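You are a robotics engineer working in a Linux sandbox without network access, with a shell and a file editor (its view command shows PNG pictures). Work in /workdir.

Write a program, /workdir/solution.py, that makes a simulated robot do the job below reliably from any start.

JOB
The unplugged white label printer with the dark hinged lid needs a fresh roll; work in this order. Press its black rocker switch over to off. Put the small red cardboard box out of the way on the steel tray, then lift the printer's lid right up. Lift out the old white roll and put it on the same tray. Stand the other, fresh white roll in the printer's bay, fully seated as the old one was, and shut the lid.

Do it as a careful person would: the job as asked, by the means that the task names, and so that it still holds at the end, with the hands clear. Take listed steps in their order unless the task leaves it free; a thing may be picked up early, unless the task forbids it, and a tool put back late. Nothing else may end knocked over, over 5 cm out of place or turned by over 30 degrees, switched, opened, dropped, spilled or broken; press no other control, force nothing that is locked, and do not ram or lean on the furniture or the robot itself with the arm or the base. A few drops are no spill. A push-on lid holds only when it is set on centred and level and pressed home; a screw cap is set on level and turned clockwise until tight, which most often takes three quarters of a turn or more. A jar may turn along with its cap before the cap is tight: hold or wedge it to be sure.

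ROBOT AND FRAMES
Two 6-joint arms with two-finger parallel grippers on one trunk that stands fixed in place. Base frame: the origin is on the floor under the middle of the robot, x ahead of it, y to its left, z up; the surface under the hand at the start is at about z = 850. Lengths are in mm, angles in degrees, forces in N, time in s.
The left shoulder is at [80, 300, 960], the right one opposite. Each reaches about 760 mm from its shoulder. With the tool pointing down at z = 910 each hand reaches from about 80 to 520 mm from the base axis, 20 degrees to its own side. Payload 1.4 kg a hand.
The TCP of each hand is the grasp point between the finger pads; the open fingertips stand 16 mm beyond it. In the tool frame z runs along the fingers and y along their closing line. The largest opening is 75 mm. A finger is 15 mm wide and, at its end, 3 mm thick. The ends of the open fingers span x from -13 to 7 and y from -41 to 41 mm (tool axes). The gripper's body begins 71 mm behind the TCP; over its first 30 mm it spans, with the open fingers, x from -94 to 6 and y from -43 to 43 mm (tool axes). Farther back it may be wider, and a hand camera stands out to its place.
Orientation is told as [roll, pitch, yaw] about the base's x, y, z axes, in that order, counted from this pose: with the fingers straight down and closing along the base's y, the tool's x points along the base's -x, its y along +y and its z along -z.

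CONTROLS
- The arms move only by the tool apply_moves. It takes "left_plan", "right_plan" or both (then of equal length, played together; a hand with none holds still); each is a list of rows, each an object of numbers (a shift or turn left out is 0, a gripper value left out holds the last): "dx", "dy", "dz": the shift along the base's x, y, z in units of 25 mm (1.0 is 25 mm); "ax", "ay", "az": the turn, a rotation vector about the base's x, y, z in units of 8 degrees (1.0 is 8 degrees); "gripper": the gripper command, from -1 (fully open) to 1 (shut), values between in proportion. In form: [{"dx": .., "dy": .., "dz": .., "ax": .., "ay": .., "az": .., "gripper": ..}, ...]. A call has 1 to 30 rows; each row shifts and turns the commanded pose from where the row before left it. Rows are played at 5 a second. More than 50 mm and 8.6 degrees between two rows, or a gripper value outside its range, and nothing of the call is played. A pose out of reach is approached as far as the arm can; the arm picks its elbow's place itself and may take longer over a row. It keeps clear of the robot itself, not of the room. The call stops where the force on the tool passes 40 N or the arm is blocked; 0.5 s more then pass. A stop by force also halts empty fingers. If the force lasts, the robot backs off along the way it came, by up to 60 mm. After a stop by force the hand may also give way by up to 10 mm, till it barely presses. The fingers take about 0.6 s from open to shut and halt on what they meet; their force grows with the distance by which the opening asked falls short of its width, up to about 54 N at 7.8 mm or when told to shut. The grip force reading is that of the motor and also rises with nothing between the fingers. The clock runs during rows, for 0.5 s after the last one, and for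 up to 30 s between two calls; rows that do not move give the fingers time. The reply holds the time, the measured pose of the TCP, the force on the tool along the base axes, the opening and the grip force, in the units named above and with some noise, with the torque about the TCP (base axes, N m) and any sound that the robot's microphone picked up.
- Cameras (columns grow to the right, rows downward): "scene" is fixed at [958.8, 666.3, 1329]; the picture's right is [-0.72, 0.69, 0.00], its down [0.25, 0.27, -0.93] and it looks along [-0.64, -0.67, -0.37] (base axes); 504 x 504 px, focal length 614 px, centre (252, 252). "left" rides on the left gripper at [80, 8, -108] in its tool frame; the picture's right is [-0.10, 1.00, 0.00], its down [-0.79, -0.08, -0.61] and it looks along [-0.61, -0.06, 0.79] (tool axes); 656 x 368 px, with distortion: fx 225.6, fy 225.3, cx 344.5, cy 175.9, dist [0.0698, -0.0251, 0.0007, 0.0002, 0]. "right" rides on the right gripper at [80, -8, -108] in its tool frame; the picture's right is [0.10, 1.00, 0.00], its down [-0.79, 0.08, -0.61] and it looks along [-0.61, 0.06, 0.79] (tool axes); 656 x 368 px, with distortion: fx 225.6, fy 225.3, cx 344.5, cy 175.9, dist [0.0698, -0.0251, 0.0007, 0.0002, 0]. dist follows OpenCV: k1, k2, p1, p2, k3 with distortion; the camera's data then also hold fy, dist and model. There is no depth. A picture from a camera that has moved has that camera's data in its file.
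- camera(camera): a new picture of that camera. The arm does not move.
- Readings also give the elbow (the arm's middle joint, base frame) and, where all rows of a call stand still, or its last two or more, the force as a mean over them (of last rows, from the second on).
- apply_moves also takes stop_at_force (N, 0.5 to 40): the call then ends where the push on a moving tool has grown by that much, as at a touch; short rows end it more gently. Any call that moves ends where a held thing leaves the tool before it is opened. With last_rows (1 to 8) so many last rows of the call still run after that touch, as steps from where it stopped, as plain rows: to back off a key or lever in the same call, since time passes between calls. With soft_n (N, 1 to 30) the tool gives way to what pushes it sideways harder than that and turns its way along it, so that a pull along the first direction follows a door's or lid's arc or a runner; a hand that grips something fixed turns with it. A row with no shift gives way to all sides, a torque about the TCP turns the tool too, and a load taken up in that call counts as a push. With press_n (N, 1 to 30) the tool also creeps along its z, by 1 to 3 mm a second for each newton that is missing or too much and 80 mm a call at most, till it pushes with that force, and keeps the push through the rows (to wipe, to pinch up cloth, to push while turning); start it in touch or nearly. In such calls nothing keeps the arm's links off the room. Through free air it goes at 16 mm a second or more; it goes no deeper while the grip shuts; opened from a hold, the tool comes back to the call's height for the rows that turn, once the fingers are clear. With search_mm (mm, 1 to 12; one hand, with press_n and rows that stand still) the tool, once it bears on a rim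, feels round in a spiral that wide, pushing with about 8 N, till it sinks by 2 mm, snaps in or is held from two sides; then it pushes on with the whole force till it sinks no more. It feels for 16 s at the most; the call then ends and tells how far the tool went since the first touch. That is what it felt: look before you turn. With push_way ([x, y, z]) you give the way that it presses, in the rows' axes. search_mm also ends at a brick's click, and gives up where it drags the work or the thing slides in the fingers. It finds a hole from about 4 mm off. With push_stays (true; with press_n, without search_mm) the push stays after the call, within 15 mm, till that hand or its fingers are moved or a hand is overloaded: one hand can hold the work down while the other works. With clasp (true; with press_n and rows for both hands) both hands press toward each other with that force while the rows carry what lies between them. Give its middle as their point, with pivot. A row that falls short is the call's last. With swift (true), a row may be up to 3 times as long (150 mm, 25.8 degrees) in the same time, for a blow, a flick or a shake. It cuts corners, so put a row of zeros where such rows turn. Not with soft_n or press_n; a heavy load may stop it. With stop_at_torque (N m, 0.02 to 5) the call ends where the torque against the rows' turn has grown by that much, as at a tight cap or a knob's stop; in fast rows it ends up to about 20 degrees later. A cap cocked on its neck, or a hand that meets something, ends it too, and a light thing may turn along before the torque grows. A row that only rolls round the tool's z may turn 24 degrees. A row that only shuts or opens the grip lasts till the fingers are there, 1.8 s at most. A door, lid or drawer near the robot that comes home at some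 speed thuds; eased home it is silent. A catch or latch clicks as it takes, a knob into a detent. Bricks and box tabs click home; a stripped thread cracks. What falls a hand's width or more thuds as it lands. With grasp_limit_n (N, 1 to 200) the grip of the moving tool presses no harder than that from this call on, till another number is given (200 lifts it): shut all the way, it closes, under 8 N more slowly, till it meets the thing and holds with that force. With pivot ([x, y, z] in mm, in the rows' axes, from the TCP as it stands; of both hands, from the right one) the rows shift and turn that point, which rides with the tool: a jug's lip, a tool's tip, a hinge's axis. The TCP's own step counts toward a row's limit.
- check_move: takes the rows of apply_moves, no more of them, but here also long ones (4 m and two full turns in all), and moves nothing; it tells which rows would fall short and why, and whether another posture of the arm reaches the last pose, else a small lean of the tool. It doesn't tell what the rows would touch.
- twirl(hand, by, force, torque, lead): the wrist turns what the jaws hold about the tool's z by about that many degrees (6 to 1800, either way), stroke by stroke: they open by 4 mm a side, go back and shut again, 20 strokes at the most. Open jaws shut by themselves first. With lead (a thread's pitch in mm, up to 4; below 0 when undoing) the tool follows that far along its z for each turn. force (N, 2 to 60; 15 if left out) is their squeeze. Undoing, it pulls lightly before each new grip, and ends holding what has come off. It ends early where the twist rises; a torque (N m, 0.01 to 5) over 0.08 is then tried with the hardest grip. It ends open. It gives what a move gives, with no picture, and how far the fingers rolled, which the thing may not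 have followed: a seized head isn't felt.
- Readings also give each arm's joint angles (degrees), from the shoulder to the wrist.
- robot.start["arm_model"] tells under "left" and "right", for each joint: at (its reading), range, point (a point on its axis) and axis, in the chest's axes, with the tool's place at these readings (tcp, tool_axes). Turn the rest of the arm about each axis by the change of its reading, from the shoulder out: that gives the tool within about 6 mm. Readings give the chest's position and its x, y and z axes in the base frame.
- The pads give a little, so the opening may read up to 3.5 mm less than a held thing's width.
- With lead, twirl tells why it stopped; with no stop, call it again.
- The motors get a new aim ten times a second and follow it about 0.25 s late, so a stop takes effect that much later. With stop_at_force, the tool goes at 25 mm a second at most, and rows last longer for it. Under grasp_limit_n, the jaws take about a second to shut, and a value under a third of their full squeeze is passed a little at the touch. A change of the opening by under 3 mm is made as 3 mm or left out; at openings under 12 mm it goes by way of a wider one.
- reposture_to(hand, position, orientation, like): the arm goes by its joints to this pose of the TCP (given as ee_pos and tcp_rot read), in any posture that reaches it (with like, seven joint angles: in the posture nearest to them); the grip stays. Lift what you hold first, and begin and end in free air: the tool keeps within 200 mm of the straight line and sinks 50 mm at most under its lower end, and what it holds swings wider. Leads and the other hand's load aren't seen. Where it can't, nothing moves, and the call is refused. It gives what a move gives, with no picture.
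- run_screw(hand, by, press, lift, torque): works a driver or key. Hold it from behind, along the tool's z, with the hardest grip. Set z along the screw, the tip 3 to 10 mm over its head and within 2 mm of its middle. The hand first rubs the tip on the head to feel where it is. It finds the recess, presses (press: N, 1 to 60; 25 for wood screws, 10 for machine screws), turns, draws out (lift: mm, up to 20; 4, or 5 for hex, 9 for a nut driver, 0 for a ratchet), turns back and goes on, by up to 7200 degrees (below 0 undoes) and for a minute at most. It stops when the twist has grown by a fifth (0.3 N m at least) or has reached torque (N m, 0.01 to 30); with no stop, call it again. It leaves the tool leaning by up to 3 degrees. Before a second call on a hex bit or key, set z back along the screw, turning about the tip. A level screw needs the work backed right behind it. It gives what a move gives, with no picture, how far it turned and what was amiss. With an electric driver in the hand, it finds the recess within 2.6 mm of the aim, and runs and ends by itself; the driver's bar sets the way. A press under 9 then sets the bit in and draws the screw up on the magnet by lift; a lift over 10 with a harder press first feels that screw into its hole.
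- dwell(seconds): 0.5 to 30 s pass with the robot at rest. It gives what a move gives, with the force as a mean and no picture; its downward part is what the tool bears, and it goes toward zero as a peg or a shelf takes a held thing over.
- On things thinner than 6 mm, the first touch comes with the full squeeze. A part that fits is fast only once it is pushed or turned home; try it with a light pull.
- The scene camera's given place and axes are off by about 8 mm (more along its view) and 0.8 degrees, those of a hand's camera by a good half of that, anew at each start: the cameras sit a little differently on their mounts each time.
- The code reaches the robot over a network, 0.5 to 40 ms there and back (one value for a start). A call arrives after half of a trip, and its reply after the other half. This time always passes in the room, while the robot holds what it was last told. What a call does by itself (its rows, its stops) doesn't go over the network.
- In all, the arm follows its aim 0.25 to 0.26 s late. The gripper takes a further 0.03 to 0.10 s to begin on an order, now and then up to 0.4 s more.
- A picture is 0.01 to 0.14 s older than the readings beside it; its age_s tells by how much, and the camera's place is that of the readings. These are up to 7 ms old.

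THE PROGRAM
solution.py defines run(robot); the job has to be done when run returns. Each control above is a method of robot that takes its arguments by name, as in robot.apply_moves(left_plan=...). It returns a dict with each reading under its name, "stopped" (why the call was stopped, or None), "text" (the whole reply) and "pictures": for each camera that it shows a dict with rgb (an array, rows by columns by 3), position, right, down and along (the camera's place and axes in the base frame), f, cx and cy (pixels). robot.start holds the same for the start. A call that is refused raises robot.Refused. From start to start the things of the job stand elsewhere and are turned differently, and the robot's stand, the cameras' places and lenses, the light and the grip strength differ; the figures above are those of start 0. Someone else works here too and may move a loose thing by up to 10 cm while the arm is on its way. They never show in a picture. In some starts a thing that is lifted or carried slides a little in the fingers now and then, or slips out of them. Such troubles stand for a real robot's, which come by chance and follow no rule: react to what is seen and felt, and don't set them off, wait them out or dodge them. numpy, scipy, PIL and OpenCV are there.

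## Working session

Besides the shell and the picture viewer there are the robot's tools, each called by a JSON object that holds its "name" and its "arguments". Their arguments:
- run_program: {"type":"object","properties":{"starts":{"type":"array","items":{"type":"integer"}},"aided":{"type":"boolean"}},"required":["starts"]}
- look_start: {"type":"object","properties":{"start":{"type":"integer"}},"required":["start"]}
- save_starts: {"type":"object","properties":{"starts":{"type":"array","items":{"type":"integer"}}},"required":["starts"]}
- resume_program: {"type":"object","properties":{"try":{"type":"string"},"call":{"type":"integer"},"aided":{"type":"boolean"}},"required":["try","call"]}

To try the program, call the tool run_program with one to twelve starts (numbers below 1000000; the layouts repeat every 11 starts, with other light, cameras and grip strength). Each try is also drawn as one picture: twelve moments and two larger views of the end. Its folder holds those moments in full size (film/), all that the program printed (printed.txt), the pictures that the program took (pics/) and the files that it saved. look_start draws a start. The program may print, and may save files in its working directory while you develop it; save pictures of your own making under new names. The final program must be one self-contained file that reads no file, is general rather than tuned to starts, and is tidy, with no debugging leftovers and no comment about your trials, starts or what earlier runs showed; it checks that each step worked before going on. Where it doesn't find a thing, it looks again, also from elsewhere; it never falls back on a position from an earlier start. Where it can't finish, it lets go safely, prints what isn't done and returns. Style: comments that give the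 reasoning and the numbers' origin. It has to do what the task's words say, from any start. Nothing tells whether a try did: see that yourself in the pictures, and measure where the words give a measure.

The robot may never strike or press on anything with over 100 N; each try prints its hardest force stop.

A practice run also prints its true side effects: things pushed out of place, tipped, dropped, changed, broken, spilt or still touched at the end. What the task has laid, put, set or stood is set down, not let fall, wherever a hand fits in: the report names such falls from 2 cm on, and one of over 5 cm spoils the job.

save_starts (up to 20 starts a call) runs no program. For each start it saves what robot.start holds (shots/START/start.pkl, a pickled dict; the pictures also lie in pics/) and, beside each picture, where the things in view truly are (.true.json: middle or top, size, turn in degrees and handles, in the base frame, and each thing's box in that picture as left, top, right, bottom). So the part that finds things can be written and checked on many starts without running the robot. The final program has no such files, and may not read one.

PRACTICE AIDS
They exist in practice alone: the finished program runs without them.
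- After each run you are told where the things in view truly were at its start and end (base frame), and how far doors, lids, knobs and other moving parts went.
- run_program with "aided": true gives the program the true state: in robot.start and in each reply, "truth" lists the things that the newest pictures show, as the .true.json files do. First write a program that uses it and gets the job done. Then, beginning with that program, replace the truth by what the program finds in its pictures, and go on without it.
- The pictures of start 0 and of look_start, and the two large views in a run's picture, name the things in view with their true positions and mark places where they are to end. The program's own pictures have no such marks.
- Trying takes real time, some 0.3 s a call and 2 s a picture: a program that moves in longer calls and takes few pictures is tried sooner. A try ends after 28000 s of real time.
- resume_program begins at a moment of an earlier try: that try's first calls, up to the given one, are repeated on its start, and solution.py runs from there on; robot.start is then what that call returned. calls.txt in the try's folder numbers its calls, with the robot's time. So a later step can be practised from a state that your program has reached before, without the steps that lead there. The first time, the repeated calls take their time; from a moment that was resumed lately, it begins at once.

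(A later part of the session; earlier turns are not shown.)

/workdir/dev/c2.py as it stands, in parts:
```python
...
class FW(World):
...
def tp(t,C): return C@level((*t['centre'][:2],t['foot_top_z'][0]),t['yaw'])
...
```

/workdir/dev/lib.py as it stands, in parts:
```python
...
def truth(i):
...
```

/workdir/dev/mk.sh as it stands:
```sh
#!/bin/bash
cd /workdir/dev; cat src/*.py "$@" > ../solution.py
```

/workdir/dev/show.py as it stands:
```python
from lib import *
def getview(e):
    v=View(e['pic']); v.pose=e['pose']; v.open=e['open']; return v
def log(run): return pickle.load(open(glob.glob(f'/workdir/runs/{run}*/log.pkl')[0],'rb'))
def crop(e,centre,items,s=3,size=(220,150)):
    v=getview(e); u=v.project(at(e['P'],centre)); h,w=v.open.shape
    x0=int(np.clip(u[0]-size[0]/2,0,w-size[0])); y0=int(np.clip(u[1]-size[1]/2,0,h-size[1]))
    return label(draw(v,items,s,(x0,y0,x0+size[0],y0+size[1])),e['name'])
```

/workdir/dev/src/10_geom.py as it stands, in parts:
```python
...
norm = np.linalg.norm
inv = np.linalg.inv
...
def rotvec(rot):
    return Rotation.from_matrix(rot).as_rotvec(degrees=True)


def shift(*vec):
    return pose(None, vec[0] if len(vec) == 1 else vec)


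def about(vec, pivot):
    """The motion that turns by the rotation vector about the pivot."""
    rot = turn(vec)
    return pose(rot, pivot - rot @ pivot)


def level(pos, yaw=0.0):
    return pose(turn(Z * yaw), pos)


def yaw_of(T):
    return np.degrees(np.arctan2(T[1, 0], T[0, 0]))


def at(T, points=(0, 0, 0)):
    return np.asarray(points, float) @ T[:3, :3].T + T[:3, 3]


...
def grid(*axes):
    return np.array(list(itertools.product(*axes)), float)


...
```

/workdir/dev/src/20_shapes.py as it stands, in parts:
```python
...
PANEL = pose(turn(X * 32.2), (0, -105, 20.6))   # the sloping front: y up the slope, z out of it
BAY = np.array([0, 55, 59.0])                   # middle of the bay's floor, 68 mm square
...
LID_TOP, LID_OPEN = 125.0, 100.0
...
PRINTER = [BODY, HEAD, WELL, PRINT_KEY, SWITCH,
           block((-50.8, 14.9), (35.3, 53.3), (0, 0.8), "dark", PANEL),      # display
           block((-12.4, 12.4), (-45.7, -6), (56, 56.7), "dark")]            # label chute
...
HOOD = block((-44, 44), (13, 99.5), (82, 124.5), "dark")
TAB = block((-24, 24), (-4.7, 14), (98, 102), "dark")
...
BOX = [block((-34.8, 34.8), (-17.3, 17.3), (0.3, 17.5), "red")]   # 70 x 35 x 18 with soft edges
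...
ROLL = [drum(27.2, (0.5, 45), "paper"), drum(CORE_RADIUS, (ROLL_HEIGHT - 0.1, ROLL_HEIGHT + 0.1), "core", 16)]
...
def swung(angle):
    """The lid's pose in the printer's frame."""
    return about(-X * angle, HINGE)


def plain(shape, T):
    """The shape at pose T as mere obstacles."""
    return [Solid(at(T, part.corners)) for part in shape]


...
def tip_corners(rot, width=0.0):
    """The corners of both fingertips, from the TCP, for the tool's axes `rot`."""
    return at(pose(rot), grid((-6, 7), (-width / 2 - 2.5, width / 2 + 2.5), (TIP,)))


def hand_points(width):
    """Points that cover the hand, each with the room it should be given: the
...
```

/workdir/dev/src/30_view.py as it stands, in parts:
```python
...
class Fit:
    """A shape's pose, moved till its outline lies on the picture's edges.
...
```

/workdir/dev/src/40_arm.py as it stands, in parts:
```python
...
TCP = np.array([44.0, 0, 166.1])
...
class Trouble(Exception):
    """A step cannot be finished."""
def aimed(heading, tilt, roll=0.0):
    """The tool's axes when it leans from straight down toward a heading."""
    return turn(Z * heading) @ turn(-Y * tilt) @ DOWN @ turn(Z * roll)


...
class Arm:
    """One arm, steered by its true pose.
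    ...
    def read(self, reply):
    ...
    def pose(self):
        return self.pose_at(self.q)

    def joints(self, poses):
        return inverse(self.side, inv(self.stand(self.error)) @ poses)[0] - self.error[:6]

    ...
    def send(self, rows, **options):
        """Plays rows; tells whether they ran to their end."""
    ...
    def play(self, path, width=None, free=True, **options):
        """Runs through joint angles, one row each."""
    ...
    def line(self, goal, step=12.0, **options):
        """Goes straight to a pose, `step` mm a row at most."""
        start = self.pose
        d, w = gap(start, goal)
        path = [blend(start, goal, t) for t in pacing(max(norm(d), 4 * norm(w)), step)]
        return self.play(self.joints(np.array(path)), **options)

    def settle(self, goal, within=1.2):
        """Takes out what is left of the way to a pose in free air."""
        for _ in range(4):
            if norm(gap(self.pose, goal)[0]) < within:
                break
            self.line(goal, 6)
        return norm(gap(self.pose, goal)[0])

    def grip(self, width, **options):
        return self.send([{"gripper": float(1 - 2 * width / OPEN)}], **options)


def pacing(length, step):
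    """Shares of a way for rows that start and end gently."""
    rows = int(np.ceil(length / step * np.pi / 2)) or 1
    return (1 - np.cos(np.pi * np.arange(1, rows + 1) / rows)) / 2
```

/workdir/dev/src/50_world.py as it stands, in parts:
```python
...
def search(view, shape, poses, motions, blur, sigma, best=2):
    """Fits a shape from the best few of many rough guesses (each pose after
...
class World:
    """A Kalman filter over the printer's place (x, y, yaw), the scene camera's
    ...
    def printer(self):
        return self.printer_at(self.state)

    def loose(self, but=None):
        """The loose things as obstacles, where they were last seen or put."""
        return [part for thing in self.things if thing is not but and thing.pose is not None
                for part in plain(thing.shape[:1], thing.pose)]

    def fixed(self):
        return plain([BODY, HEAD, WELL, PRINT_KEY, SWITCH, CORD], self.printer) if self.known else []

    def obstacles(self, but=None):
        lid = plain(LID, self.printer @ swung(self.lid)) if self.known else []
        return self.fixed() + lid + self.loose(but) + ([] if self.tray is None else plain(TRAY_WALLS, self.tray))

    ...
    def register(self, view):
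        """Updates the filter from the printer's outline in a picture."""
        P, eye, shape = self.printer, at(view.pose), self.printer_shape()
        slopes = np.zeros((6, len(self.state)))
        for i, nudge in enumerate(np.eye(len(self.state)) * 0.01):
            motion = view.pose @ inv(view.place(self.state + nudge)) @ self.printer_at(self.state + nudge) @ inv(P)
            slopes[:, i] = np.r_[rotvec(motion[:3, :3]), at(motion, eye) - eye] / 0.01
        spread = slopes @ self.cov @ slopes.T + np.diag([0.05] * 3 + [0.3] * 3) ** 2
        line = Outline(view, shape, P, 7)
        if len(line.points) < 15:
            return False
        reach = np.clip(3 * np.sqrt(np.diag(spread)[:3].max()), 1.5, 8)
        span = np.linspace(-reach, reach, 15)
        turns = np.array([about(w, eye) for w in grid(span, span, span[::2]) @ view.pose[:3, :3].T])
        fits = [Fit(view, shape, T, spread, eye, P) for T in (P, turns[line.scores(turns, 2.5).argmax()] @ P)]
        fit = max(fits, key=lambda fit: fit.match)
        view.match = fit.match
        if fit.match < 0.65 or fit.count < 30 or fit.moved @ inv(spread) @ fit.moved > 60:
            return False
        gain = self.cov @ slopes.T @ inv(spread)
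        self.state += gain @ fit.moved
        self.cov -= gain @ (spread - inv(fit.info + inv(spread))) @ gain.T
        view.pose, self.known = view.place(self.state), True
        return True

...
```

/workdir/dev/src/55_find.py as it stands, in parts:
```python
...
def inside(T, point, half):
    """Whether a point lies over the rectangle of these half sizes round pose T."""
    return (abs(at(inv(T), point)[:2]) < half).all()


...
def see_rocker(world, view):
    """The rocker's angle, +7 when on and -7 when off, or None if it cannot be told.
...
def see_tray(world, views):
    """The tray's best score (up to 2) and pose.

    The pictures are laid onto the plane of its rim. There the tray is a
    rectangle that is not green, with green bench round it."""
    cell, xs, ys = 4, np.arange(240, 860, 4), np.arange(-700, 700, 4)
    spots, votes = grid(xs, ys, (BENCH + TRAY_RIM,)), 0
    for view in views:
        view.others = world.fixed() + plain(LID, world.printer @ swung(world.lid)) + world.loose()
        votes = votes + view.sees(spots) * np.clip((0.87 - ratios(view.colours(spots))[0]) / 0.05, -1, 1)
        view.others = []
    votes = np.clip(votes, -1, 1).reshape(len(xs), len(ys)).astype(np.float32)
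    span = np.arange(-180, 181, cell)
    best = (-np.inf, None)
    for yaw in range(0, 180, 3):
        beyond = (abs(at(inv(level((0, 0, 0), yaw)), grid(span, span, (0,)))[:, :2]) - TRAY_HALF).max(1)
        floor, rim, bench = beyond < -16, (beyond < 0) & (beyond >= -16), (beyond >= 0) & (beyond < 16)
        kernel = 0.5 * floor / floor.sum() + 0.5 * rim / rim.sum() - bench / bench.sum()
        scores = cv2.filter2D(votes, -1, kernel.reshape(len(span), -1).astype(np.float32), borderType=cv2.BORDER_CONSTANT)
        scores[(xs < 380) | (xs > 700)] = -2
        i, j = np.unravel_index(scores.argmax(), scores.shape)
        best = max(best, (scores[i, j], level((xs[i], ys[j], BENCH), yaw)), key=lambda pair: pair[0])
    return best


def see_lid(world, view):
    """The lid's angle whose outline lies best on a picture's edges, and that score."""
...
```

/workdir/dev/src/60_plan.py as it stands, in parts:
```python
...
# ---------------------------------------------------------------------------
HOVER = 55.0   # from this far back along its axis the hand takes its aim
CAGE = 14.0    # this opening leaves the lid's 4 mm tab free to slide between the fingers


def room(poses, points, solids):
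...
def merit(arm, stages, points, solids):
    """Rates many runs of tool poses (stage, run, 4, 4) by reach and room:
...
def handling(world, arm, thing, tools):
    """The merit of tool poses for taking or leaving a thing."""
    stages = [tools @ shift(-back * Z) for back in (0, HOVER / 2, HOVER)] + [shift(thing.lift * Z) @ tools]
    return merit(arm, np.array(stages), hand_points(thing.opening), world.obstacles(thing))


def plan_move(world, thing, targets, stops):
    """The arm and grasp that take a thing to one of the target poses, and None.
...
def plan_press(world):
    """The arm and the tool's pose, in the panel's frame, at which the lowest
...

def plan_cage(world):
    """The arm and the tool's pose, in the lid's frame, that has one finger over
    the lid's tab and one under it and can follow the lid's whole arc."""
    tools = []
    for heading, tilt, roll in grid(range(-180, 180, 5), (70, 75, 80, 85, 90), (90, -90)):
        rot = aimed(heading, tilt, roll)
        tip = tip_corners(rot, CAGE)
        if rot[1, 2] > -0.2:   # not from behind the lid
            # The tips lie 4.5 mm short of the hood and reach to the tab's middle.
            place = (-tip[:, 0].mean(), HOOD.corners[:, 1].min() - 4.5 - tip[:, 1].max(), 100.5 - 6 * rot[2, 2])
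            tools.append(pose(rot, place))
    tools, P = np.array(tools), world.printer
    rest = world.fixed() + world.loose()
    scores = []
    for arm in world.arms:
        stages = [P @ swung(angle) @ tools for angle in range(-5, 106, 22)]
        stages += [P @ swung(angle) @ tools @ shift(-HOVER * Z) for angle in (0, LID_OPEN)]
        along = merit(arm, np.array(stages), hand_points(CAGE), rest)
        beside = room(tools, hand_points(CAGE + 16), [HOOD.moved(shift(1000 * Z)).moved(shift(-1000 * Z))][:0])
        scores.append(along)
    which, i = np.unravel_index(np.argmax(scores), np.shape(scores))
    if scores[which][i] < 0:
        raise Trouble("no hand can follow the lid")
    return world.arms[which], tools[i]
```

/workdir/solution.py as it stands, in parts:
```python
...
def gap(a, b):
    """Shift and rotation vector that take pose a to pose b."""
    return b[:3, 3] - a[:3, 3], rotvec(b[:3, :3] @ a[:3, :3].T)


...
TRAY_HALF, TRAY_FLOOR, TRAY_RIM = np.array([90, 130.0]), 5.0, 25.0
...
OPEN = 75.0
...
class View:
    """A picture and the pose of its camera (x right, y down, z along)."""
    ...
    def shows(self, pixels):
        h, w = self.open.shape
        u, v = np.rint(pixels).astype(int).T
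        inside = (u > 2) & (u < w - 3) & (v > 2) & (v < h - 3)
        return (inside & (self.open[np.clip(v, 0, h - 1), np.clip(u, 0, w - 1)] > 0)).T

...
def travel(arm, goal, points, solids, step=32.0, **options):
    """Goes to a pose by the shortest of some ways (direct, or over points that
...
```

```bash
cd /workdir/dev; python - <<'EOF'
p='src/60_plan.py'; s=open(p).read()
old=s[s.index("def plan_cage"):]
new='''def plan_cage(world):
    """The arm and the tool's pose, in the lid's frame, that has one finger over
    the lid's tab and one under it and can follow the lid's whole arc."""
    tools = []
    for heading, tilt, roll in grid(range(0, 181, 5), (70, 75, 80, 85, 90), (90, -90)):
        rot = aimed(heading, tilt, roll)
        tip = tip_corners(rot, CAGE)
        # The tips end 4.5 mm short of the hood and 6 mm short of the tab's middle.
        x, y = -tip[:, 0].mean() - 6 * rot[0, 2], HOOD.corners[:, 1].min() - 4.5 - tip[:, 1].max()
        tools.append(pose(rot, (x, y, TAB.corners[:, 2].mean() + 0.5 - 6 * rot[2, 2])))
    tools, P, around = np.array(tools), world.printer, world.fixed() + world.loose()
    scores = []
    for arm in world.arms:
        arc = np.array([P @ swung(angle) @ tools for angle in np.linspace(-OVERSWING, LID_OPEN + OVERSWING, 7)])
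        score = merit(arm, arc, hand_points(CAGE), around)
        for lid in (P, P @ swung(LID_OPEN)):
            stages = np.array([lid @ tools @ shift(-back * Z) for back in (0, HOVER / 2, HOVER)])
            score = np.minimum(score, merit(arm, stages, hand_points(UNCAGED), around + plain([HOOD], lid)))
        # Fingers that come more from the front have more of the tab between them.
        scores.append(score + 0.3 * tools[:, 1, 2])
    which, i = np.unravel_index(np.argmax(scores), np.shape(scores))
    if scores[which][i] < 0:
        raise Trouble("no hand can follow the lid")
    return world.arms[which], tools[i]
'''
s=s.replace(old,new)
s=s.replace('''HOVER = 55.0   # from this far back along its axis the hand takes its aim
CAGE = 14.0    # this opening leaves the lid's 4 mm tab free to slide between the fingers
''','''HOVER = 55.0                # from this far back along its axis the hand takes its aim
CAGE, UNCAGED = 14.0, 28.0  # openings round the lid's 4 mm tab: to lead it with play, and to come and go
OVERSWING = 5.0             # that play and the arm's give make the lid trail the hand by 3 to 4 degrees
''')
open(p,'w').write(s)

p='src/20_shapes.py'; s=open(p).read()
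open(p,'w').write(s)
EOF
cat > src/58_things.py <<'EOF'


class Thing:
    """A loose thing of the job, and how it is held.

    `headings` are the directions, in its own frame, from which it can be
    taken; `foot` is how high over its base the fingertips stay, and `lift` how
    far it is raised before it moves sideways. `pose` is where it was last seen
    or put, and `range` how far from there it is looked for."""

    NEAR, ANYWHERE = 130.0, 1500.0   # someone may move it by up to 100 mm

    def __init__(self, name, shape, see, width, opening, squeeze, headings, foot, lift):
        self.name, self.shape, self.see = name, shape, see
        self.width, self.opening, self.squeeze = width, opening, squeeze
        self.headings, self.foot, self.lift = headings, foot, lift
        self.pose, self.range = None, self.ANYWHERE

    def expect(self, T, within=NEAR):
        self.pose, self.range = T, within

    def grasp(self, tilt):
        """The tool in the thing's frame; the pads bear 6 mm beyond the TCP."""
        rot = aimed(0, tilt)
        return pose(rot, (-6 * rot[0, 2], 0, self.foot - tip_corners(rot)[:, 2].min()))

    def doubt(self, fit):
        """Below 1 if a fit can be this thing: the farther off, the better it has to match."""
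        distance = 500 if self.pose is None else norm(at(fit.pose) - at(self.pose))
        wide = 0.35 if self.range > self.NEAR else 0
        return np.inf if distance > self.range else 1 - fit.match + wide + 0.5 * distance / self.range


def red_box():
    # Card dents, so it is held lightly, across its width.
    return Thing("red box", BOX, see_boxes, 34.5, 62, 15, (0, 180), 4, 20)


def label_roll(name):
    # The bay is 21 mm deep, so a roll is held by its upper half.
    return Thing(name, ROLL, see_rolls, 53.5, 70, 25, range(0, 360, 5), 25.5, 32)


def notice(world, view):
    """Updates the loose things that a picture shows, and returns them."""
    held, seen = [arm.load for arm in world.arms], []
    view.others = plain(PRINTER, world.printer)
    for see in (see_boxes, see_rolls):
        fits = see(world, view)
        kin = [thing for thing in world.things if thing.see is see]
        while fits and kin:
            fit, thing = min(itertools.product(fits, kin), key=lambda pair: pair[1].doubt(pair[0]))
            if thing.doubt(fit) > 1:
                break
            fits.remove(fit)
            kin.remove(thing)
            if thing not in held:
                # Of the turns that look alike, the one nearest to the last is kept.
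                last = 0 if thing.pose is None else yaw_of(thing.pose)
                alike = 360 / len(thing.headings)
                yaw = last + (yaw_of(fit.pose) - last + 90) % 180 - 90 if alike == 180 else last
                thing.expect(level(at(fit.pose), yaw))
                seen.append(thing)
    view.others = []
    return seen


def see_load(arm, view):
    """The fit of the held thing, which may have slid along the pads or swung about their closing line."""
    axes, pads = arm.pose[:3, :3], at(arm.pose, 6 * Z)
    span = np.arange(-12, 13, 2)
    motions = [shift(axes @ (x, 0, z)) @ about(axes[:, 1] * swing, pads) for x, z, swing in grid(span, span, (-16, -8, 0, 8, 16))]
    frame = np.kron(np.eye(2), axes)
    spread = frame @ np.diag([2, 5, 2, 4, 2, 4]) ** 2 @ frame.T
    T = arm.pose @ inv(arm.hold)
    fits = [Fit(view, arm.load.shape, T, spread), search(view, arm.load.shape, [T], np.array(motions), 1.5, spread)]
    return fits[1] if fits[1] and fits[1].match > fits[0].match + 0.1 else fits[0]
EOF
cat > /tmp/t_plan.py <<'EOF'
import sys,time; sys.path.insert(0,'/workdir/dev')
from c2 import *
class A(Arm):
    def __init__(s,name): s.name=name; s.side=1 if name=='left' else -1; s.error=np.zeros(12); s.load=None
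def desc(T):
    z=T[:3,2]; h=np.degrees(np.arctan2(z[1],z[0])); t=np.degrees(np.arccos(-z[2])); r=rotvec(aimed(h,t).T@T[:3,:3])[2]; return f'h{h:.0f} t{t:.0f} r{r:.0f}'
def turns(spot,step=10): return np.array([level(spot,yaw) for yaw in range(0,360,step)])
for i in range(11):
    tr=truth(i); W=FW(tr['P']); W.arms=[A('left'),A('right')]; I=np.eye(4)
    box,old,fresh=red_box(),label_roll('old'),label_roll('fresh'); W.things=[box,old,fresh]
    box.pose=tp(tr['spare parts box'],I); fresh.pose=level(at(tp(tr['fresh'],I))); W.tray=level((*tr['steel tray']['centre'][:2],850),tr['steel tray']['yaw'])
    t0=time.time(); a,T=plan_press(W); out=[f'{i} P{at(W.printer)[:2]} press {a.name} {desc(PANEL@T)}']
    def tray(th): return W.tray@np.vstack([turns(s) for s in grid((-35,0,35),(-75,-55,-35,35,55,75),(2,)) if all(o is th or o.pose is None or norm(at(o.pose)-at(W.tray,s))>85 for o in W.things)])
    def go(th,targets,stops):
        for _ in range(3):
            a,G,stop=plan_move(W,th,targets(),stops); tk=handling(W,a,th,np.array([th.pose@G]))[0]; d=desc(th.pose@G)
            c=targets() if stop is None else stops[[stop]]
            m=handling(W,a,th,c@G); th.pose=c[m.argmax()]; out.append(f'{th.name} {a.name} {d} {tk:.2f} -> {"stop" if stop is not None else ""} {desc(th.pose@G)} {m.max():.2f}')
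            if stop is None: break
    go(box,lambda:tray(box),W.printer@turns((0,57,LID_TOP)))
    a,T=plan_cage(W); out.append(f'lid {a.name} {desc(T)}'); W.lid=100
    old.pose=W.printer@shift(BAY); go(old,lambda:tray(old),None)
    go(fresh,lambda:W.printer@turns(BAY,5),None)
    print('\n    '.join(out),round(time.time()-t0,1))
EOF
python /tmp/t_plan.py
```

```text
0 P[520. -40.] press right h60 t45 r45
    red box left h-69 t46 r0 1.03 ->  h5 t46 r0 1.09
    lid left h15 t80 r90
    old right h35 t54 r-0 1.05 ->  h40 t54 r0 1.07
    fresh right h15 t42 r0 1.12 ->  h35 t42 r-0 1.06 14.2
1 P[470. -90.] press right h50 t35 r45
    red box right h59 t42 r0 1.04 ->  h65 t42 r0 0.96
    lid left h10 t80 r90
    old left h10 t46 r-0 1.01 ->  h5 t46 r-0 1.12
    fresh right h0 t34 r0 1.12 ->  h35 t34 r0 1.07 15.7
2 P[ 520. -140.] press right h50 t40 r45
    red box right h23 t30 r0 1.07 ->  h49 t30 r-0 1.08
    lid right h25 t80 r90
    old right h25 t46 r0 1.06 ->  h54 t46 r-0 1.10
    fresh right h0 t34 r0 1.12 ->  h30 t34 r0 1.07 14.8
3 P[520. -90.] press right h60 t45 r45
    red box left h-41 t46 r0 1.06 ->  h-7 t46 r0 1.08
    lid right h20 t80 r90
    old left h10 t54 r-0 1.01 ->  h3 t54 r0 1.12
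    fresh right h0 t34 r0 1.12 ->  h30 t34 r0 1.07 12.5
4 P[ 520. -140.] press right h50 t40 r45
    red box right h74 t50 r-0 0.98 ->  h20 t50 r-0 0.84
    lid right h25 t80 r90
    old right h25 t58 r-0 1.04 ->  h45 t58 r0 1.05
    fresh right h-5 t34 r0 1.12 ->  h30 t34 r0 1.07 11.2
5 P[ 520. -140.] press right h50 t40 r45
    red box right h33 t34 r0 1.07 ->  h45 t34 r0 1.08
    lid right h25 t80 r90
    old left h5 t58 r0 0.51 ->  h0 t58 r-0 1.05
    fresh right h-5 t34 r0 1.12 ->  h30 t34 r0 1.07 11.9
6 P[570. -90.] press right h50 t50 r45
    red box left h-46 t50 r0 0.37 ->  h-12 t50 r0 0.84
    lid right h15 t80 r90
    old left h5 t58 r0 0.52 ->  h-47 t58 r0 1.01
    fresh right h5 t42 r-0 1.12 ->  h25 t42 r-0 1.06 8.6
7 P[470. -40.] press right h50 t35 r45
    red box right h73 t46 r0 1.03 ->  h69 t46 r-0 1.03
    lid right h15 t80 r90
    old left h10 t42 r-0 1.02 ->  h-1 t42 r-0 1.12
    fresh right h5 t34 r0 1.12 ->  h40 t34 r0 1.07 13.3
8 P[470. -40.] press right h50 t35 r45
    red box right h66 t50 r-0 1.04 ->  h34 t50 r0 0.38
    lid right h15 t80 r90
    old left h10 t42 r-0 1.02 ->  h4 t42 r-0 1.12
    fresh right h10 t34 r0 1.12 ->  h40 t34 r0 1.07 11.9
9 P[520. -90.] press right h60 t45 r45
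    red box left h-71 t58 r-0 1.02 -> stop h-40 t58 r-0 1.04
    red box left h-40 t46 r-0 1.06 ->  h-20 t46 r0 1.08
    lid right h20 t80 r90
    old left h10 t54 r-0 1.01 ->  h-0 t54 r0 1.12
    fresh right h-5 t34 r0 1.12 ->  h30 t34 r0 1.07 16.3
10 P[520. -40.] press right h60 t45 r45
    red box right h82 t58 r0 0.89 -> stop h0 t58 r0 1.02
    red box left h0 t46 r0 1.03 ->  h11 t46 r-0 1.09
    lid left h15 t80 r90
    old right h35 t54 r-0 1.05 ->  h56 t54 r0 1.06
    fresh right h10 t42 r-0 1.12 ->  h35 t42 r-0 1.06 17.1
```

```bash
cd /workdir/dev; python - <<'EOF'
p='src/55_find.py'; s=open(p).read()
old=s[s.index("        scores[(xs < 380)"):s.index("        i, j = np.unravel_index(scores.argmax()")]
new='''        scores[(xs < 380) | (xs > 700)] = -2
        if last is not None:
            # Where a picture leaves the tray free to lie elsewhere, it stays.
            off = norm(spots[:, :2] - at(last)[:2], axis=1).reshape(scores.shape)
            scores -= 0.003 * np.minimum(off + 2 * abs(yaw - yaw_of(last)), 40) + (off > Thing.NEAR)
'''
s=s.replace(old,new)
s=s.replace('''    best = (-np.inf, None)
    for yaw in range(0, 180, 3):
''','''    best, last = (-np.inf, None), world.tray
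    for yaw in np.arange(-90, 90, 3) + (0 if last is None else yaw_of(last)):
''')
s=s.replace("abs(yaw - yaw_of(last))","abs(yaw - yaw_of(last))")
open(p,'w').write(s)

p='src/40_arm.py'; s=open(p).read()
s=s.replace('''    def grip(self, width, **options):
        return self.send([{"gripper": float(1 - 2 * width / OPEN)}], **options)
''','''    def relax(self):
        """Takes the lead off the aim, so that the hand neither presses nor creeps."""
        self.way[:] = 0
        self.play([self.q], free=False)

    def lower(self, goal):
        """Steps down till the hand stays behind its aim, as it does on meeting
        something (1 mm is about 1 N), and tells how far over the goal that was."""
        for height in (18, 10, 5, 2, -1, -4, -7, -10, -13, -16, -19):
            moved = self.line(shift(height * Z) @ goal, 5, free=False)
            above = at(self.pose)[2] - at(goal)[2]
            if not moved or above - height > 4 + np.clip(above, 0, 5):
                break
        self.relax()
        return above

    def grip(self, width, **options):
        return self.send([{"gripper": float(1 - 2 * width / OPEN)}], **options)
''')
open(p,'w').write(s)
p='src/50_world.py'; s=open(p).read()
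s=s.replace("        view.match = fit.match\n","")
open(p,'w').write(s)
EOF
cat > src/70_job.py <<'EOF'


# ---------------------------------------------------------------------------
# The job.
# ---------------------------------------------------------------------------
TRIES = 6
# Further places to look from (x, y to the arm's own side, z, tilt), all well over the things.
LOOKOUTS = ((430, 190, 1060, 25), (430, 400, 1020, 20), (390, 60, 1080, 35))


def turns(spot, step=10):
    return np.array([level(spot, yaw) for yaw in range(0, 360, step)])


class Job:
    def __init__(self, robot):
        self.left, self.right = self.arms = [Arm(robot, "left"), Arm(robot, "right")]
        self.box, self.old, self.fresh = things = [red_box(), label_roll("old roll"), label_roll("fresh roll")]
        self.world = World(robot, self.arms, things)
        self.seen = []   # the things in the newest picture

    # ----- Looking and going -----

    def look(self, arm=None):
        view = self.world.look(arm)
        self.seen = notice(self.world, view) if self.world.known else []
        return view

    def go(self, arm, goal, width=None):
        """Travels to a pose, after the other arm has made way."""
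        for other in self.arms:
            if other is not arm:
                self.withdraw(other)
        return self.move(arm, goal, width)

    def move(self, arm, goal, width=None):
        points = np.vstack([hand_points(w) for w in {arm.width, width} - {None}])
        if arm.load:
            corners = at(inv(arm.hold), arm.load.shape[0].corners)
            points = np.r_[points, np.c_[corners, np.full(len(corners), 3)]]
        return travel(arm, goal, points, self.world.obstacles(arm.load), width=width)

    def withdraw(self, arm):
        if norm(gap(arm.pose, arm.home)[0]) > 40:
            self.move(arm, arm.home)

    def lookouts(self):
        """Yields pictures of the bench: from where the arms rest, then from elsewhere."""
        for arm in self.arms:
            self.withdraw(arm)
        for arm in (self.right, None, self.left):
            yield self.look(arm)
        for x, y, z, tilt in LOOKOUTS:
            for arm in self.arms:
                self.go(arm, pose(aimed(0, tilt), (x, y * arm.side, z)))
                yield self.look(arm)

    def find(self, thing):
        """Looks till the thing is seen: near its last place first, then anywhere."""
        for _ in range(2):
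            if thing in self.seen or any(thing in self.seen for _ in self.lookouts()):
                return
            thing.range = Thing.ANYWHERE
        raise Trouble(f"the {thing.name} is not to be seen")

    def find_tray(self, views):
        """A whole tray scores about 1.4, and other things up to 0.6."""
        score, T = see_tray(self.world, views)
        if score > 0.8:
            self.world.tray = T
        return score > 0.8

    def survey(self):
        for arm in self.arms:
            arm.line(shift(60 * Z) @ arm.pose, 25)
        if not any(view.anchored for view in self.lookouts()):
            raise Trouble("the printer is not to be seen")
        # The box is in the lid's way and the old roll under it; pictures have to bear that out.
        self.box.expect(self.world.printer @ shift(0, 57, LID_TOP))
        self.old.expect(self.world.printer @ shift(BAY))
        views = []
        for view in self.lookouts():
            views.append(view)
            if len(views) >= 3 and self.find_tray(views[-3:]):
                return
        raise Trouble("the tray is not to be seen")

    def approach(self, arm, goal, width, shows):
        """Comes to goal(0) by way of goal(HOVER), taking new aim on the way.
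        Gives up if the first picture fails `shows`, or if the goal has jumped."""
        self.go(arm, goal(HOVER), width)
        stood = arm.pose
        for back, nearer in ((HOVER, 20), (20, 0)):
            shown = shows(self.look(arm)) or back < HOVER
            d, w = gap(arm.pose, goal(back))
            if not shown or norm(d) > 20 or norm(w) > 12:
                arm.line(stood)
                return False
            if norm(d) > 4:
                arm.line(goal(back))
            arm.line(goal(nearer), 4 + nearer / 3)
        if arm.settle(goal(0)) > 4:
            arm.line(stood)
            return False
        return True

    # ----- The switch -----

    def switch_off(self):
        world = self.world
        for _ in range(TRIES):
            arm, touch = plan_press(world)

            def over(height):
                return world.printer @ PANEL @ shift(height * Z) @ touch

            if not self.approach(arm, lambda back: over(back + 7), 0, lambda view: view.anchored):
                continue
            # The rocker snaps over after 3 mm; the rest allows for the aim's error and the arm's give.
            for depth in (1, 4, 7, 10):
                arm.line(over(-depth), 4, free=False)
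                clicked = "click" in arm.reply["text"]
                if clicked:
                    break
            arm.line(over(HOVER + 7))
            angle = see_rocker(world, self.look(arm)) or 0
            if angle < (3 if clicked else -3):
                return
        raise Trouble("the switch did not go over")

    # ----- The lid -----

    def read_lid(self, view):
        """Seen from the tab, the lid's angle is good to 1 or 2 degrees; its outline then scores 0.45 or more."""
        angle, score = see_lid(self.world, view)
        if score > 0.35:
            self.world.lid = float(np.clip(angle, 0, LID_OPEN))
        return score > 0.35

    def swing_lid(self, target):
        """Leads the tab between the fingers, unclamped, so that the printer is not dragged."""
        world = self.world
        for _ in range(TRIES):
            arm, cage = plan_cage(world)

            def tool(angle, back=0.0):
                return world.printer @ swung(angle) @ cage @ shift(-back * Z)

            if not self.approach(arm, lambda back: tool(world.lid, back), UNCAGED, self.read_lid):
                continue
            arm.grip(CAGE)
            end = target + (OVERSWING if target else -OVERSWING)
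            stops = [world.lid, (world.lid + target) / 2, 0.85 * target + 0.15 * world.lid, end]
            for a, b in zip(stops, stops[1:]):
                arc = [tool(a + (b - a) * t) for t in pacing(abs(b - a), 2 if b == end else 4)]
                moved = arm.play(arm.joints(np.array(arc)), free=False)
                reached = min(np.arange(LID_OPEN + 1), key=lambda angle: norm(gap(arm.pose, tool(angle))[0]))
                world.lid = float(reached)
                if not moved or abs(reached - b) > 10:
                    break
                if b != end:
                    self.look(arm)
            arm.line(tool(world.lid), 4, free=False)
            arm.grip(UNCAGED)
            arm.line(tool(world.lid, HOVER))
            if self.read_lid(self.look(arm)) and abs(world.lid - target) <= (5 if target else 2):
                return
        raise Trouble("the lid did not follow")

    # ----- Carrying -----

    def holds(self, arm):
        """Whether the load is still between the fingers; if not, it may have fallen anywhere."""
        if abs(arm.width - arm.load.width) > 6:
            thing, arm.load = arm.load, None
            thing.expect(arm.pose @ inv(arm.hold), Thing.ANYWHERE)
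            arm.grip(thing.opening)
            self.seen = []
        return arm.load is not None

    def pick(self, arm, thing, grasp):
        if not self.approach(arm, lambda back: thing.pose @ grasp @ shift(-back * Z), thing.opening,
                             lambda view: thing in self.seen):
            return False
        arm.relax()
        arm.grip(0, grasp_limit_n=thing.squeeze)
        if abs(arm.width - thing.width) > 4:
            arm.grip(thing.opening)
            arm.line(arm.pose @ shift(-HOVER * Z))
            self.look(arm)
            return False
        # The fingers centre it on their closing line.
        arm.load, arm.hold = thing, inv(thing.pose) @ arm.pose
        arm.hold = arm.hold @ shift(Y * at(inv(arm.hold))[1] * 0.5)
        lifted = shift(thing.lift * Z) @ arm.pose
        arm.line(lifted, 8) and arm.settle(lifted, 4)
        return self.holds(arm)

    def put(self, arm, thing, targets, rise):
        """Sets the load down at the best of the poses that targets() gives. It
        lets go only where it meets the surface within `rise` mm of its height."""
        world = self.world
        for _ in range(TRIES):
            poses = targets()
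            target = poses[handling(world, arm, thing, poses @ arm.hold).argmax()]
            self.go(arm, shift(thing.lift * Z) @ target @ arm.hold)
            for _ in range(2):
                if not self.holds(arm):
                    return False
                view = self.look(arm)
                fit = see_load(arm, view)
                if fit.match > 0.55 and fit.count > 15:
                    arm.hold = inv(fit.pose) @ arm.pose
                if world.tray is not None and inside(world.tray, at(target), TRAY_HALF):
                    self.find_tray([view])
                poses = targets()
                misses = [norm(d) + norm(w) / 5 for d, w in (gap(target, T) for T in poses)]
                target, missed = poses[np.argmin(misses)], min(misses) > 20
                over = shift(thing.lift * Z) @ target @ arm.hold
                steady = norm(gap(arm.pose, over)[0]) < 8
                if missed or arm.settle(over, 1.5) < 4 and steady:
                    break
            if missed:
                continue
            above = arm.lower(target @ arm.hold)
            if not self.holds(arm):
                return False
            if above < rise:
                self.release(arm, target)
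                return True
            arm.line(over, 8)
        raise Trouble(f"the {thing.name} finds no rest")

    def release(self, arm, T):
        thing = arm.load
        arm.grip(thing.opening)
        arm.load = None
        thing.expect(T)
        arm.line(arm.pose @ shift(-HOVER * Z))
        self.look(arm)

    def bring(self, thing, targets, arrived, rise):
        """Finds, takes and sets down a thing, till pictures show that it has arrived."""
        world, set_down = self.world, False
        for _ in range(2 * TRIES):
            self.find(thing)
            if set_down and arrived(thing):
                return
            # Where a thing can wait for the other hand or a new grasp.
            stop = (0, 57, LID_TOP) if world.lid < 10 else BAY if thing is self.old else None
            arm, grasp, turn_at_stop = plan_move(world, thing, targets(thing), None if stop is None else world.printer @ turns(stop))
            if not self.pick(arm, thing, grasp):
                set_down = False
            elif turn_at_stop is None:
                set_down = self.put(arm, thing, lambda: targets(thing), rise)
            else:
                self.put(arm, thing, lambda: world.printer @ turns(stop)[[turn_at_stop]], 10)
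        raise Trouble(f"the {thing.name} did not get there")

    def tray_places(self, thing):
        """Spots 55 mm or more inside the tray's walls, and clear of what lies there."""
        spots = grid((-35, 0, 35), (-75, -55, -35, 35, 55, 75), (TRAY_FLOOR,))
        others = [at(other.pose) for other in self.world.things if other is not thing and other.pose is not None]
        free = [spot for spot in spots if all(norm(at(self.world.tray, spot) - other) > 85 for other in others)]
        return self.world.tray @ np.vstack([turns(spot) for spot in free])

    def on_tray(self, thing):
        return inside(self.world.tray, at(thing.pose), TRAY_HALF - 10)

    def bay_places(self, _):
        return self.world.printer @ turns(BAY, 5)

    def in_bay(self, thing):
        return (abs(at(inv(self.world.printer), at(thing.pose)) - BAY) < (12, 12, 5)).all()

    def to_tray(self, thing):
        self.bring(thing, self.tray_places, self.on_tray, 15)

    def finish(self):
        for arm in self.arms:
            self.withdraw(arm)

    def give_up(self):
        """Sets down whatever is held, right where it is, and clears the hands."""
        for arm in self.arms:
            if arm.load:
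                T = arm.pose @ inv(arm.hold)
                for _ in range(8):
                    if arm.lower(shift(-20 * Z) @ arm.pose) > -12:
                        break
                self.release(arm, T)
        self.finish()


def run(robot):
    job = Job(robot)
    steps = [("find the printer and the tray", job.survey),
             ("switch the printer off", job.switch_off),
             ("put the box on the tray", lambda: job.to_tray(job.box)),
             ("lift the lid", lambda: job.swing_lid(LID_OPEN)),
             ("put the old roll on the tray", lambda: job.to_tray(job.old)),
             # The bay's rim is 21 mm over its floor.
             ("stand the fresh roll in the bay", lambda: job.bring(job.fresh, job.bay_places, job.in_bay, 8)),
             ("shut the lid", lambda: job.swing_lid(0)),
             ("clear the hands", job.finish)]
    for done, (_, step) in enumerate(steps):
        try:
            step()
        except (Trouble, robot.Refused) as trouble:
            print(f"Stopped: {trouble}. Not done: " + "; ".join(name for name, _ in steps[done:]) + ".")
            try:
                job.give_up()
            except (Trouble, robot.Refused) as trouble:
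                print(f"The hands stay where they are: {trouble}.")
            return
    print("Done: the printer is off and shut, with the fresh roll in it.")
EOF
cat > dbg.py <<'EOF'


# ---- development hooks ----
import pickle,time,sys
np.set_printoptions(precision=1,suppress=True,linewidth=200)
LOG=[]; TXT=open('trace.txt','w'); N=[0]; TR={}
def say(*a): print(f'[{N[0]}]',*a,file=TXT,flush=True)
def desc(T):
    z=T[:3,2]; h=np.degrees(np.arctan2(z[1],z[0])); t=np.degrees(np.arccos(np.clip(-z[2],-1,1))); r=rotvec(aimed(h,t).T@T[:3,:3])[2]; return f'{at(T)} h{h:.0f} t{t:.0f} r{r:.0f}'
_vi=View.__init__
def _init(self,p): _vi(self,p); self.pic=p
View.__init__=_init
def wrap(owner,name,after=None,before=None):
    f=owner[name] if isinstance(owner,dict) else getattr(owner,name)
    def g(*a,**k):
        b=before and before(*a,**k); r=f(*a,**k)
        if after: after(r,b,*a,**k)
        return r
    if isinstance(owner,dict): owner[name]=g
    else: setattr(owner,name,g)
def _looked(v,b,job,arm=None):
    W=job.world
    LOG.append(dict(name=f'{len(LOG)} {arm.name if arm else "scene"} {sys._getframe(2).f_code.co_name}',pic=v.pic,pose=v.pose,open=v.open,P=W.printer,lid=W.lid,tray=W.tray,anchored=v.anchored,hand=arm and arm.name,tool=arm and arm.pose,width=arm and arm.width,
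       things={t.name:t.pose for t in W.things},seen=[t.name for t in job.seen],load=arm and arm.load and arm.load.name,hold=arm and arm.hold,call=N[0],truth=TR.get('last')))
    say('look',LOG[-1]['name'],'A' if v.anchored else '-',gap(b,inv(W.printer)@arm.pose)[0] if arm else '','P',W.state[:3],*[f'{t.name} {at(t.pose)}'+(f' {yaw_of(t.pose):.0f}' if t.name=='red box' else '') for t in job.seen])
wrap(Job,'look',_looked,lambda job,arm=None:arm and inv(job.world.printer)@arm.pose)
def _sent(r,b,arm,rows,**k):
    t=arm.reply['text'].split('\n'); extra=[l for l in t if l and not l.startswith(('left_','right_','chest','time')) and 'joints allow' not in l]
    if extra or arm.reply['stopped']: say('  reply',arm.name,arm.reply['stopped'],extra,'w',arm.width,'F',arm.force,desc(arm.pose))
wrap(Arm,'send',_sent)
wrap(Arm,'lower',lambda r,b,arm,goal:say('lower',arm.name,f'{r:.1f}',gap(goal,arm.pose)[0],arm.force))
wrap(Arm,'grip',lambda r,b,arm,w,**k:say('grip',arm.name,w,arm.width,gap(b,arm.pose)[0]),lambda arm,w,**k:arm.pose)
wrap(Arm,'settle',lambda r,b,arm,goal,*a:say('settle',arm.name,b,'->',gap(goal,arm.pose)[0],N[0]),lambda arm,goal,*a:gap(goal,arm.pose)[0])
G=globals()
wrap(G,'travel',lambda r,b,arm,goal,*a,**k:say('travel',arm.name,desc(goal),'err',gap(goal,arm.pose)[0],'t',arm.reply['time']))
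wrap(G,'plan_move',lambda r,b,w,th,*a:say('plan',th.name,r[0].name,desc(th.pose@r[1]),r[2]))
wrap(G,'see_lid',lambda r,b,*a:say('  lid',r[0],round(r[1],2)))
wrap(G,'see_rocker',lambda r,b,*a:say('  rocker',r))
wrap(G,'see_tray',lambda r,b,*a:say('  tray',round(r[0],2),at(r[1]),round(yaw_of(r[1]))))
wrap(G,'see_load',lambda r,b,arm,v:say('  load',round(r.match,2),round(r.count),*gap(arm.pose@inv(arm.hold),r.pose)))
for n in('approach','pick','put','switch_off','swing_lid','bring'): wrap(Job,n,lambda r,b,*a,n=n:say('==',n,r))
_run=run
class Proxy:
    def __init__(s,r): s.r=r; s.start=r.start; s.Refused=r.Refused
    def __getattr__(s,n):
        def f(**k):
            N[0]+=1; out=getattr(s.r,n)(**k)
            if n=='camera': TR['last']=out.get('truth')
            return out
        return f
def run(robot):
    try: _run(Proxy(robot))
    finally: pickle.dump(LOG,open('log.pkl','wb'))
EOF
./mk.sh dbg.py; python -c "import ast;ast.parse(open('/workdir/solution.py').read())"
```

```text
(no output)
```

{"name": "run_program", "arguments": {"starts": [3]}}

```text
start 3: the program ran to its end; ended at 304 s after 125 calls; force stops 0; side effects: none; picture: runs/008_start3/film.png
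truly, at the start (base frame, mm): label printer power switch middle [562.0, -177.0, 888.0], turned to 7.0 degrees (shut -7.0, open 7.0); spare parts box middle [530.0, -28.0, 984.0], turned -41.0 degrees; steel tray middle [509.0, 250.0, 862.0], turned 153.0 degrees; label printer lid middle [520.0, -37.0, 959.0], turned to -0.0 degrees (shut 0.0, open 100.0); label roll middle [557.0, -283.0, 873.0], turned -164.0 degrees; label roll bay top [520.0, -35.0, 909.0], turned 0.0 degrees; label printer print key middle [528.0, -183.0, 882.0], slid to -0.0 (shut 0.0, open 3.0); label printer middle [520.0, -90.0, 890.0], turned 0.0 degrees; label printer cord middle [544.0, 59.0, 888.0]; green-capped vial middle [706.0, -294.0, 869.0], turned -105.0 degrees; tablet dish middle [705.0, 330.0, 857.0], turned -90.0 degrees; label drawer middle [674.0, -290.0, 721.0], slid to 0.0 (shut 0.0, open 458.0); vial drawer middle [674.0, 270.0, 721.0], slid to 0.0 (shut 0.0, open 458.0); red vial rack middle [720.0, -350.0, 858.0], turned -90.0 degrees; label printer plug middle [620.0, 60.0, 872.0], turned -89.0 degrees; crimp-top vial middle [706.0, -178.0, 869.0], turned -90.0 degrees
truly, at the end (base frame, mm): label printer power switch middle [562.0, -177.0, 888.0], turned to -7.0 degrees (shut -7.0, open 7.0); spare parts box middle [460.0, 235.0, 861.0], turned -7.0 degrees; steel tray middle [509.0, 250.0, 862.0], turned 153.0 degrees; label printer lid middle [520.0, 48.0, 976.0], turned to 100.0 degrees (shut 0.0, open 100.0); label roll middle [520.0, -35.0, 932.0], turned 0.0 degrees; label roll middle [557.0, -283.0, 873.0], turned -164.0 degrees; label roll bay top [520.0, -35.0, 909.0], turned 0.0 degrees; label printer print key middle [528.0, -183.0, 882.0],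 slid to -0.0 (shut 0.0, open 3.0); label printer middle [520.0, -90.0, 890.0], turned 0.0 degrees; label printer cord middle [544.0, 59.0, 888.0]; green-capped vial middle [706.0, -294.0, 869.0], turned -105.0 degrees; label printer plug middle [620.0, 60.0, 872.0], turned -89.0 degrees; green-capped vial middle [706.0, -322.0, 869.0], turned -81.0 degrees; green-capped vial middle [706.0, -350.0, 869.0], turned -94.0 degrees; tablet dish middle [705.0, 330.0, 857.0], turned -90.0 degrees; green-capped vial middle [706.0, -378.0, 869.0], turned -99.0 degrees
truly, parts that move: label printer power switch turns from -7 (shut) to 7 (open) degrees: 7 at the start, -7 to 7 on the way, -7 at the end; label printer lid turns from 0 (shut) to 100 (open) degrees: -0 at the start, -0 to 100 on the way, 100 at the end; label printer print key slides from 0 (shut) to 3 (open) mm: -0 at the start, -0 to -0 on the way, -0 at the end; label drawer slides from 0 (shut) to 458 (open) mm: 0 at the start, 0 to 0 on the way, 0 at the end; vial drawer slides from 0 (shut) to 458 (open) mm: 0 at the start, 0 to 0 on the way, 0 at the end; filter drawer slides from 0 (shut) to 458 (open) mm: 0 at the start, 0 to 0 on the way, 0 at the end
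Stopped: the old roll did not get there. Not done: put the old roll on the tray; stand the fresh roll in the bay; shut the lid; clear the hands.
```

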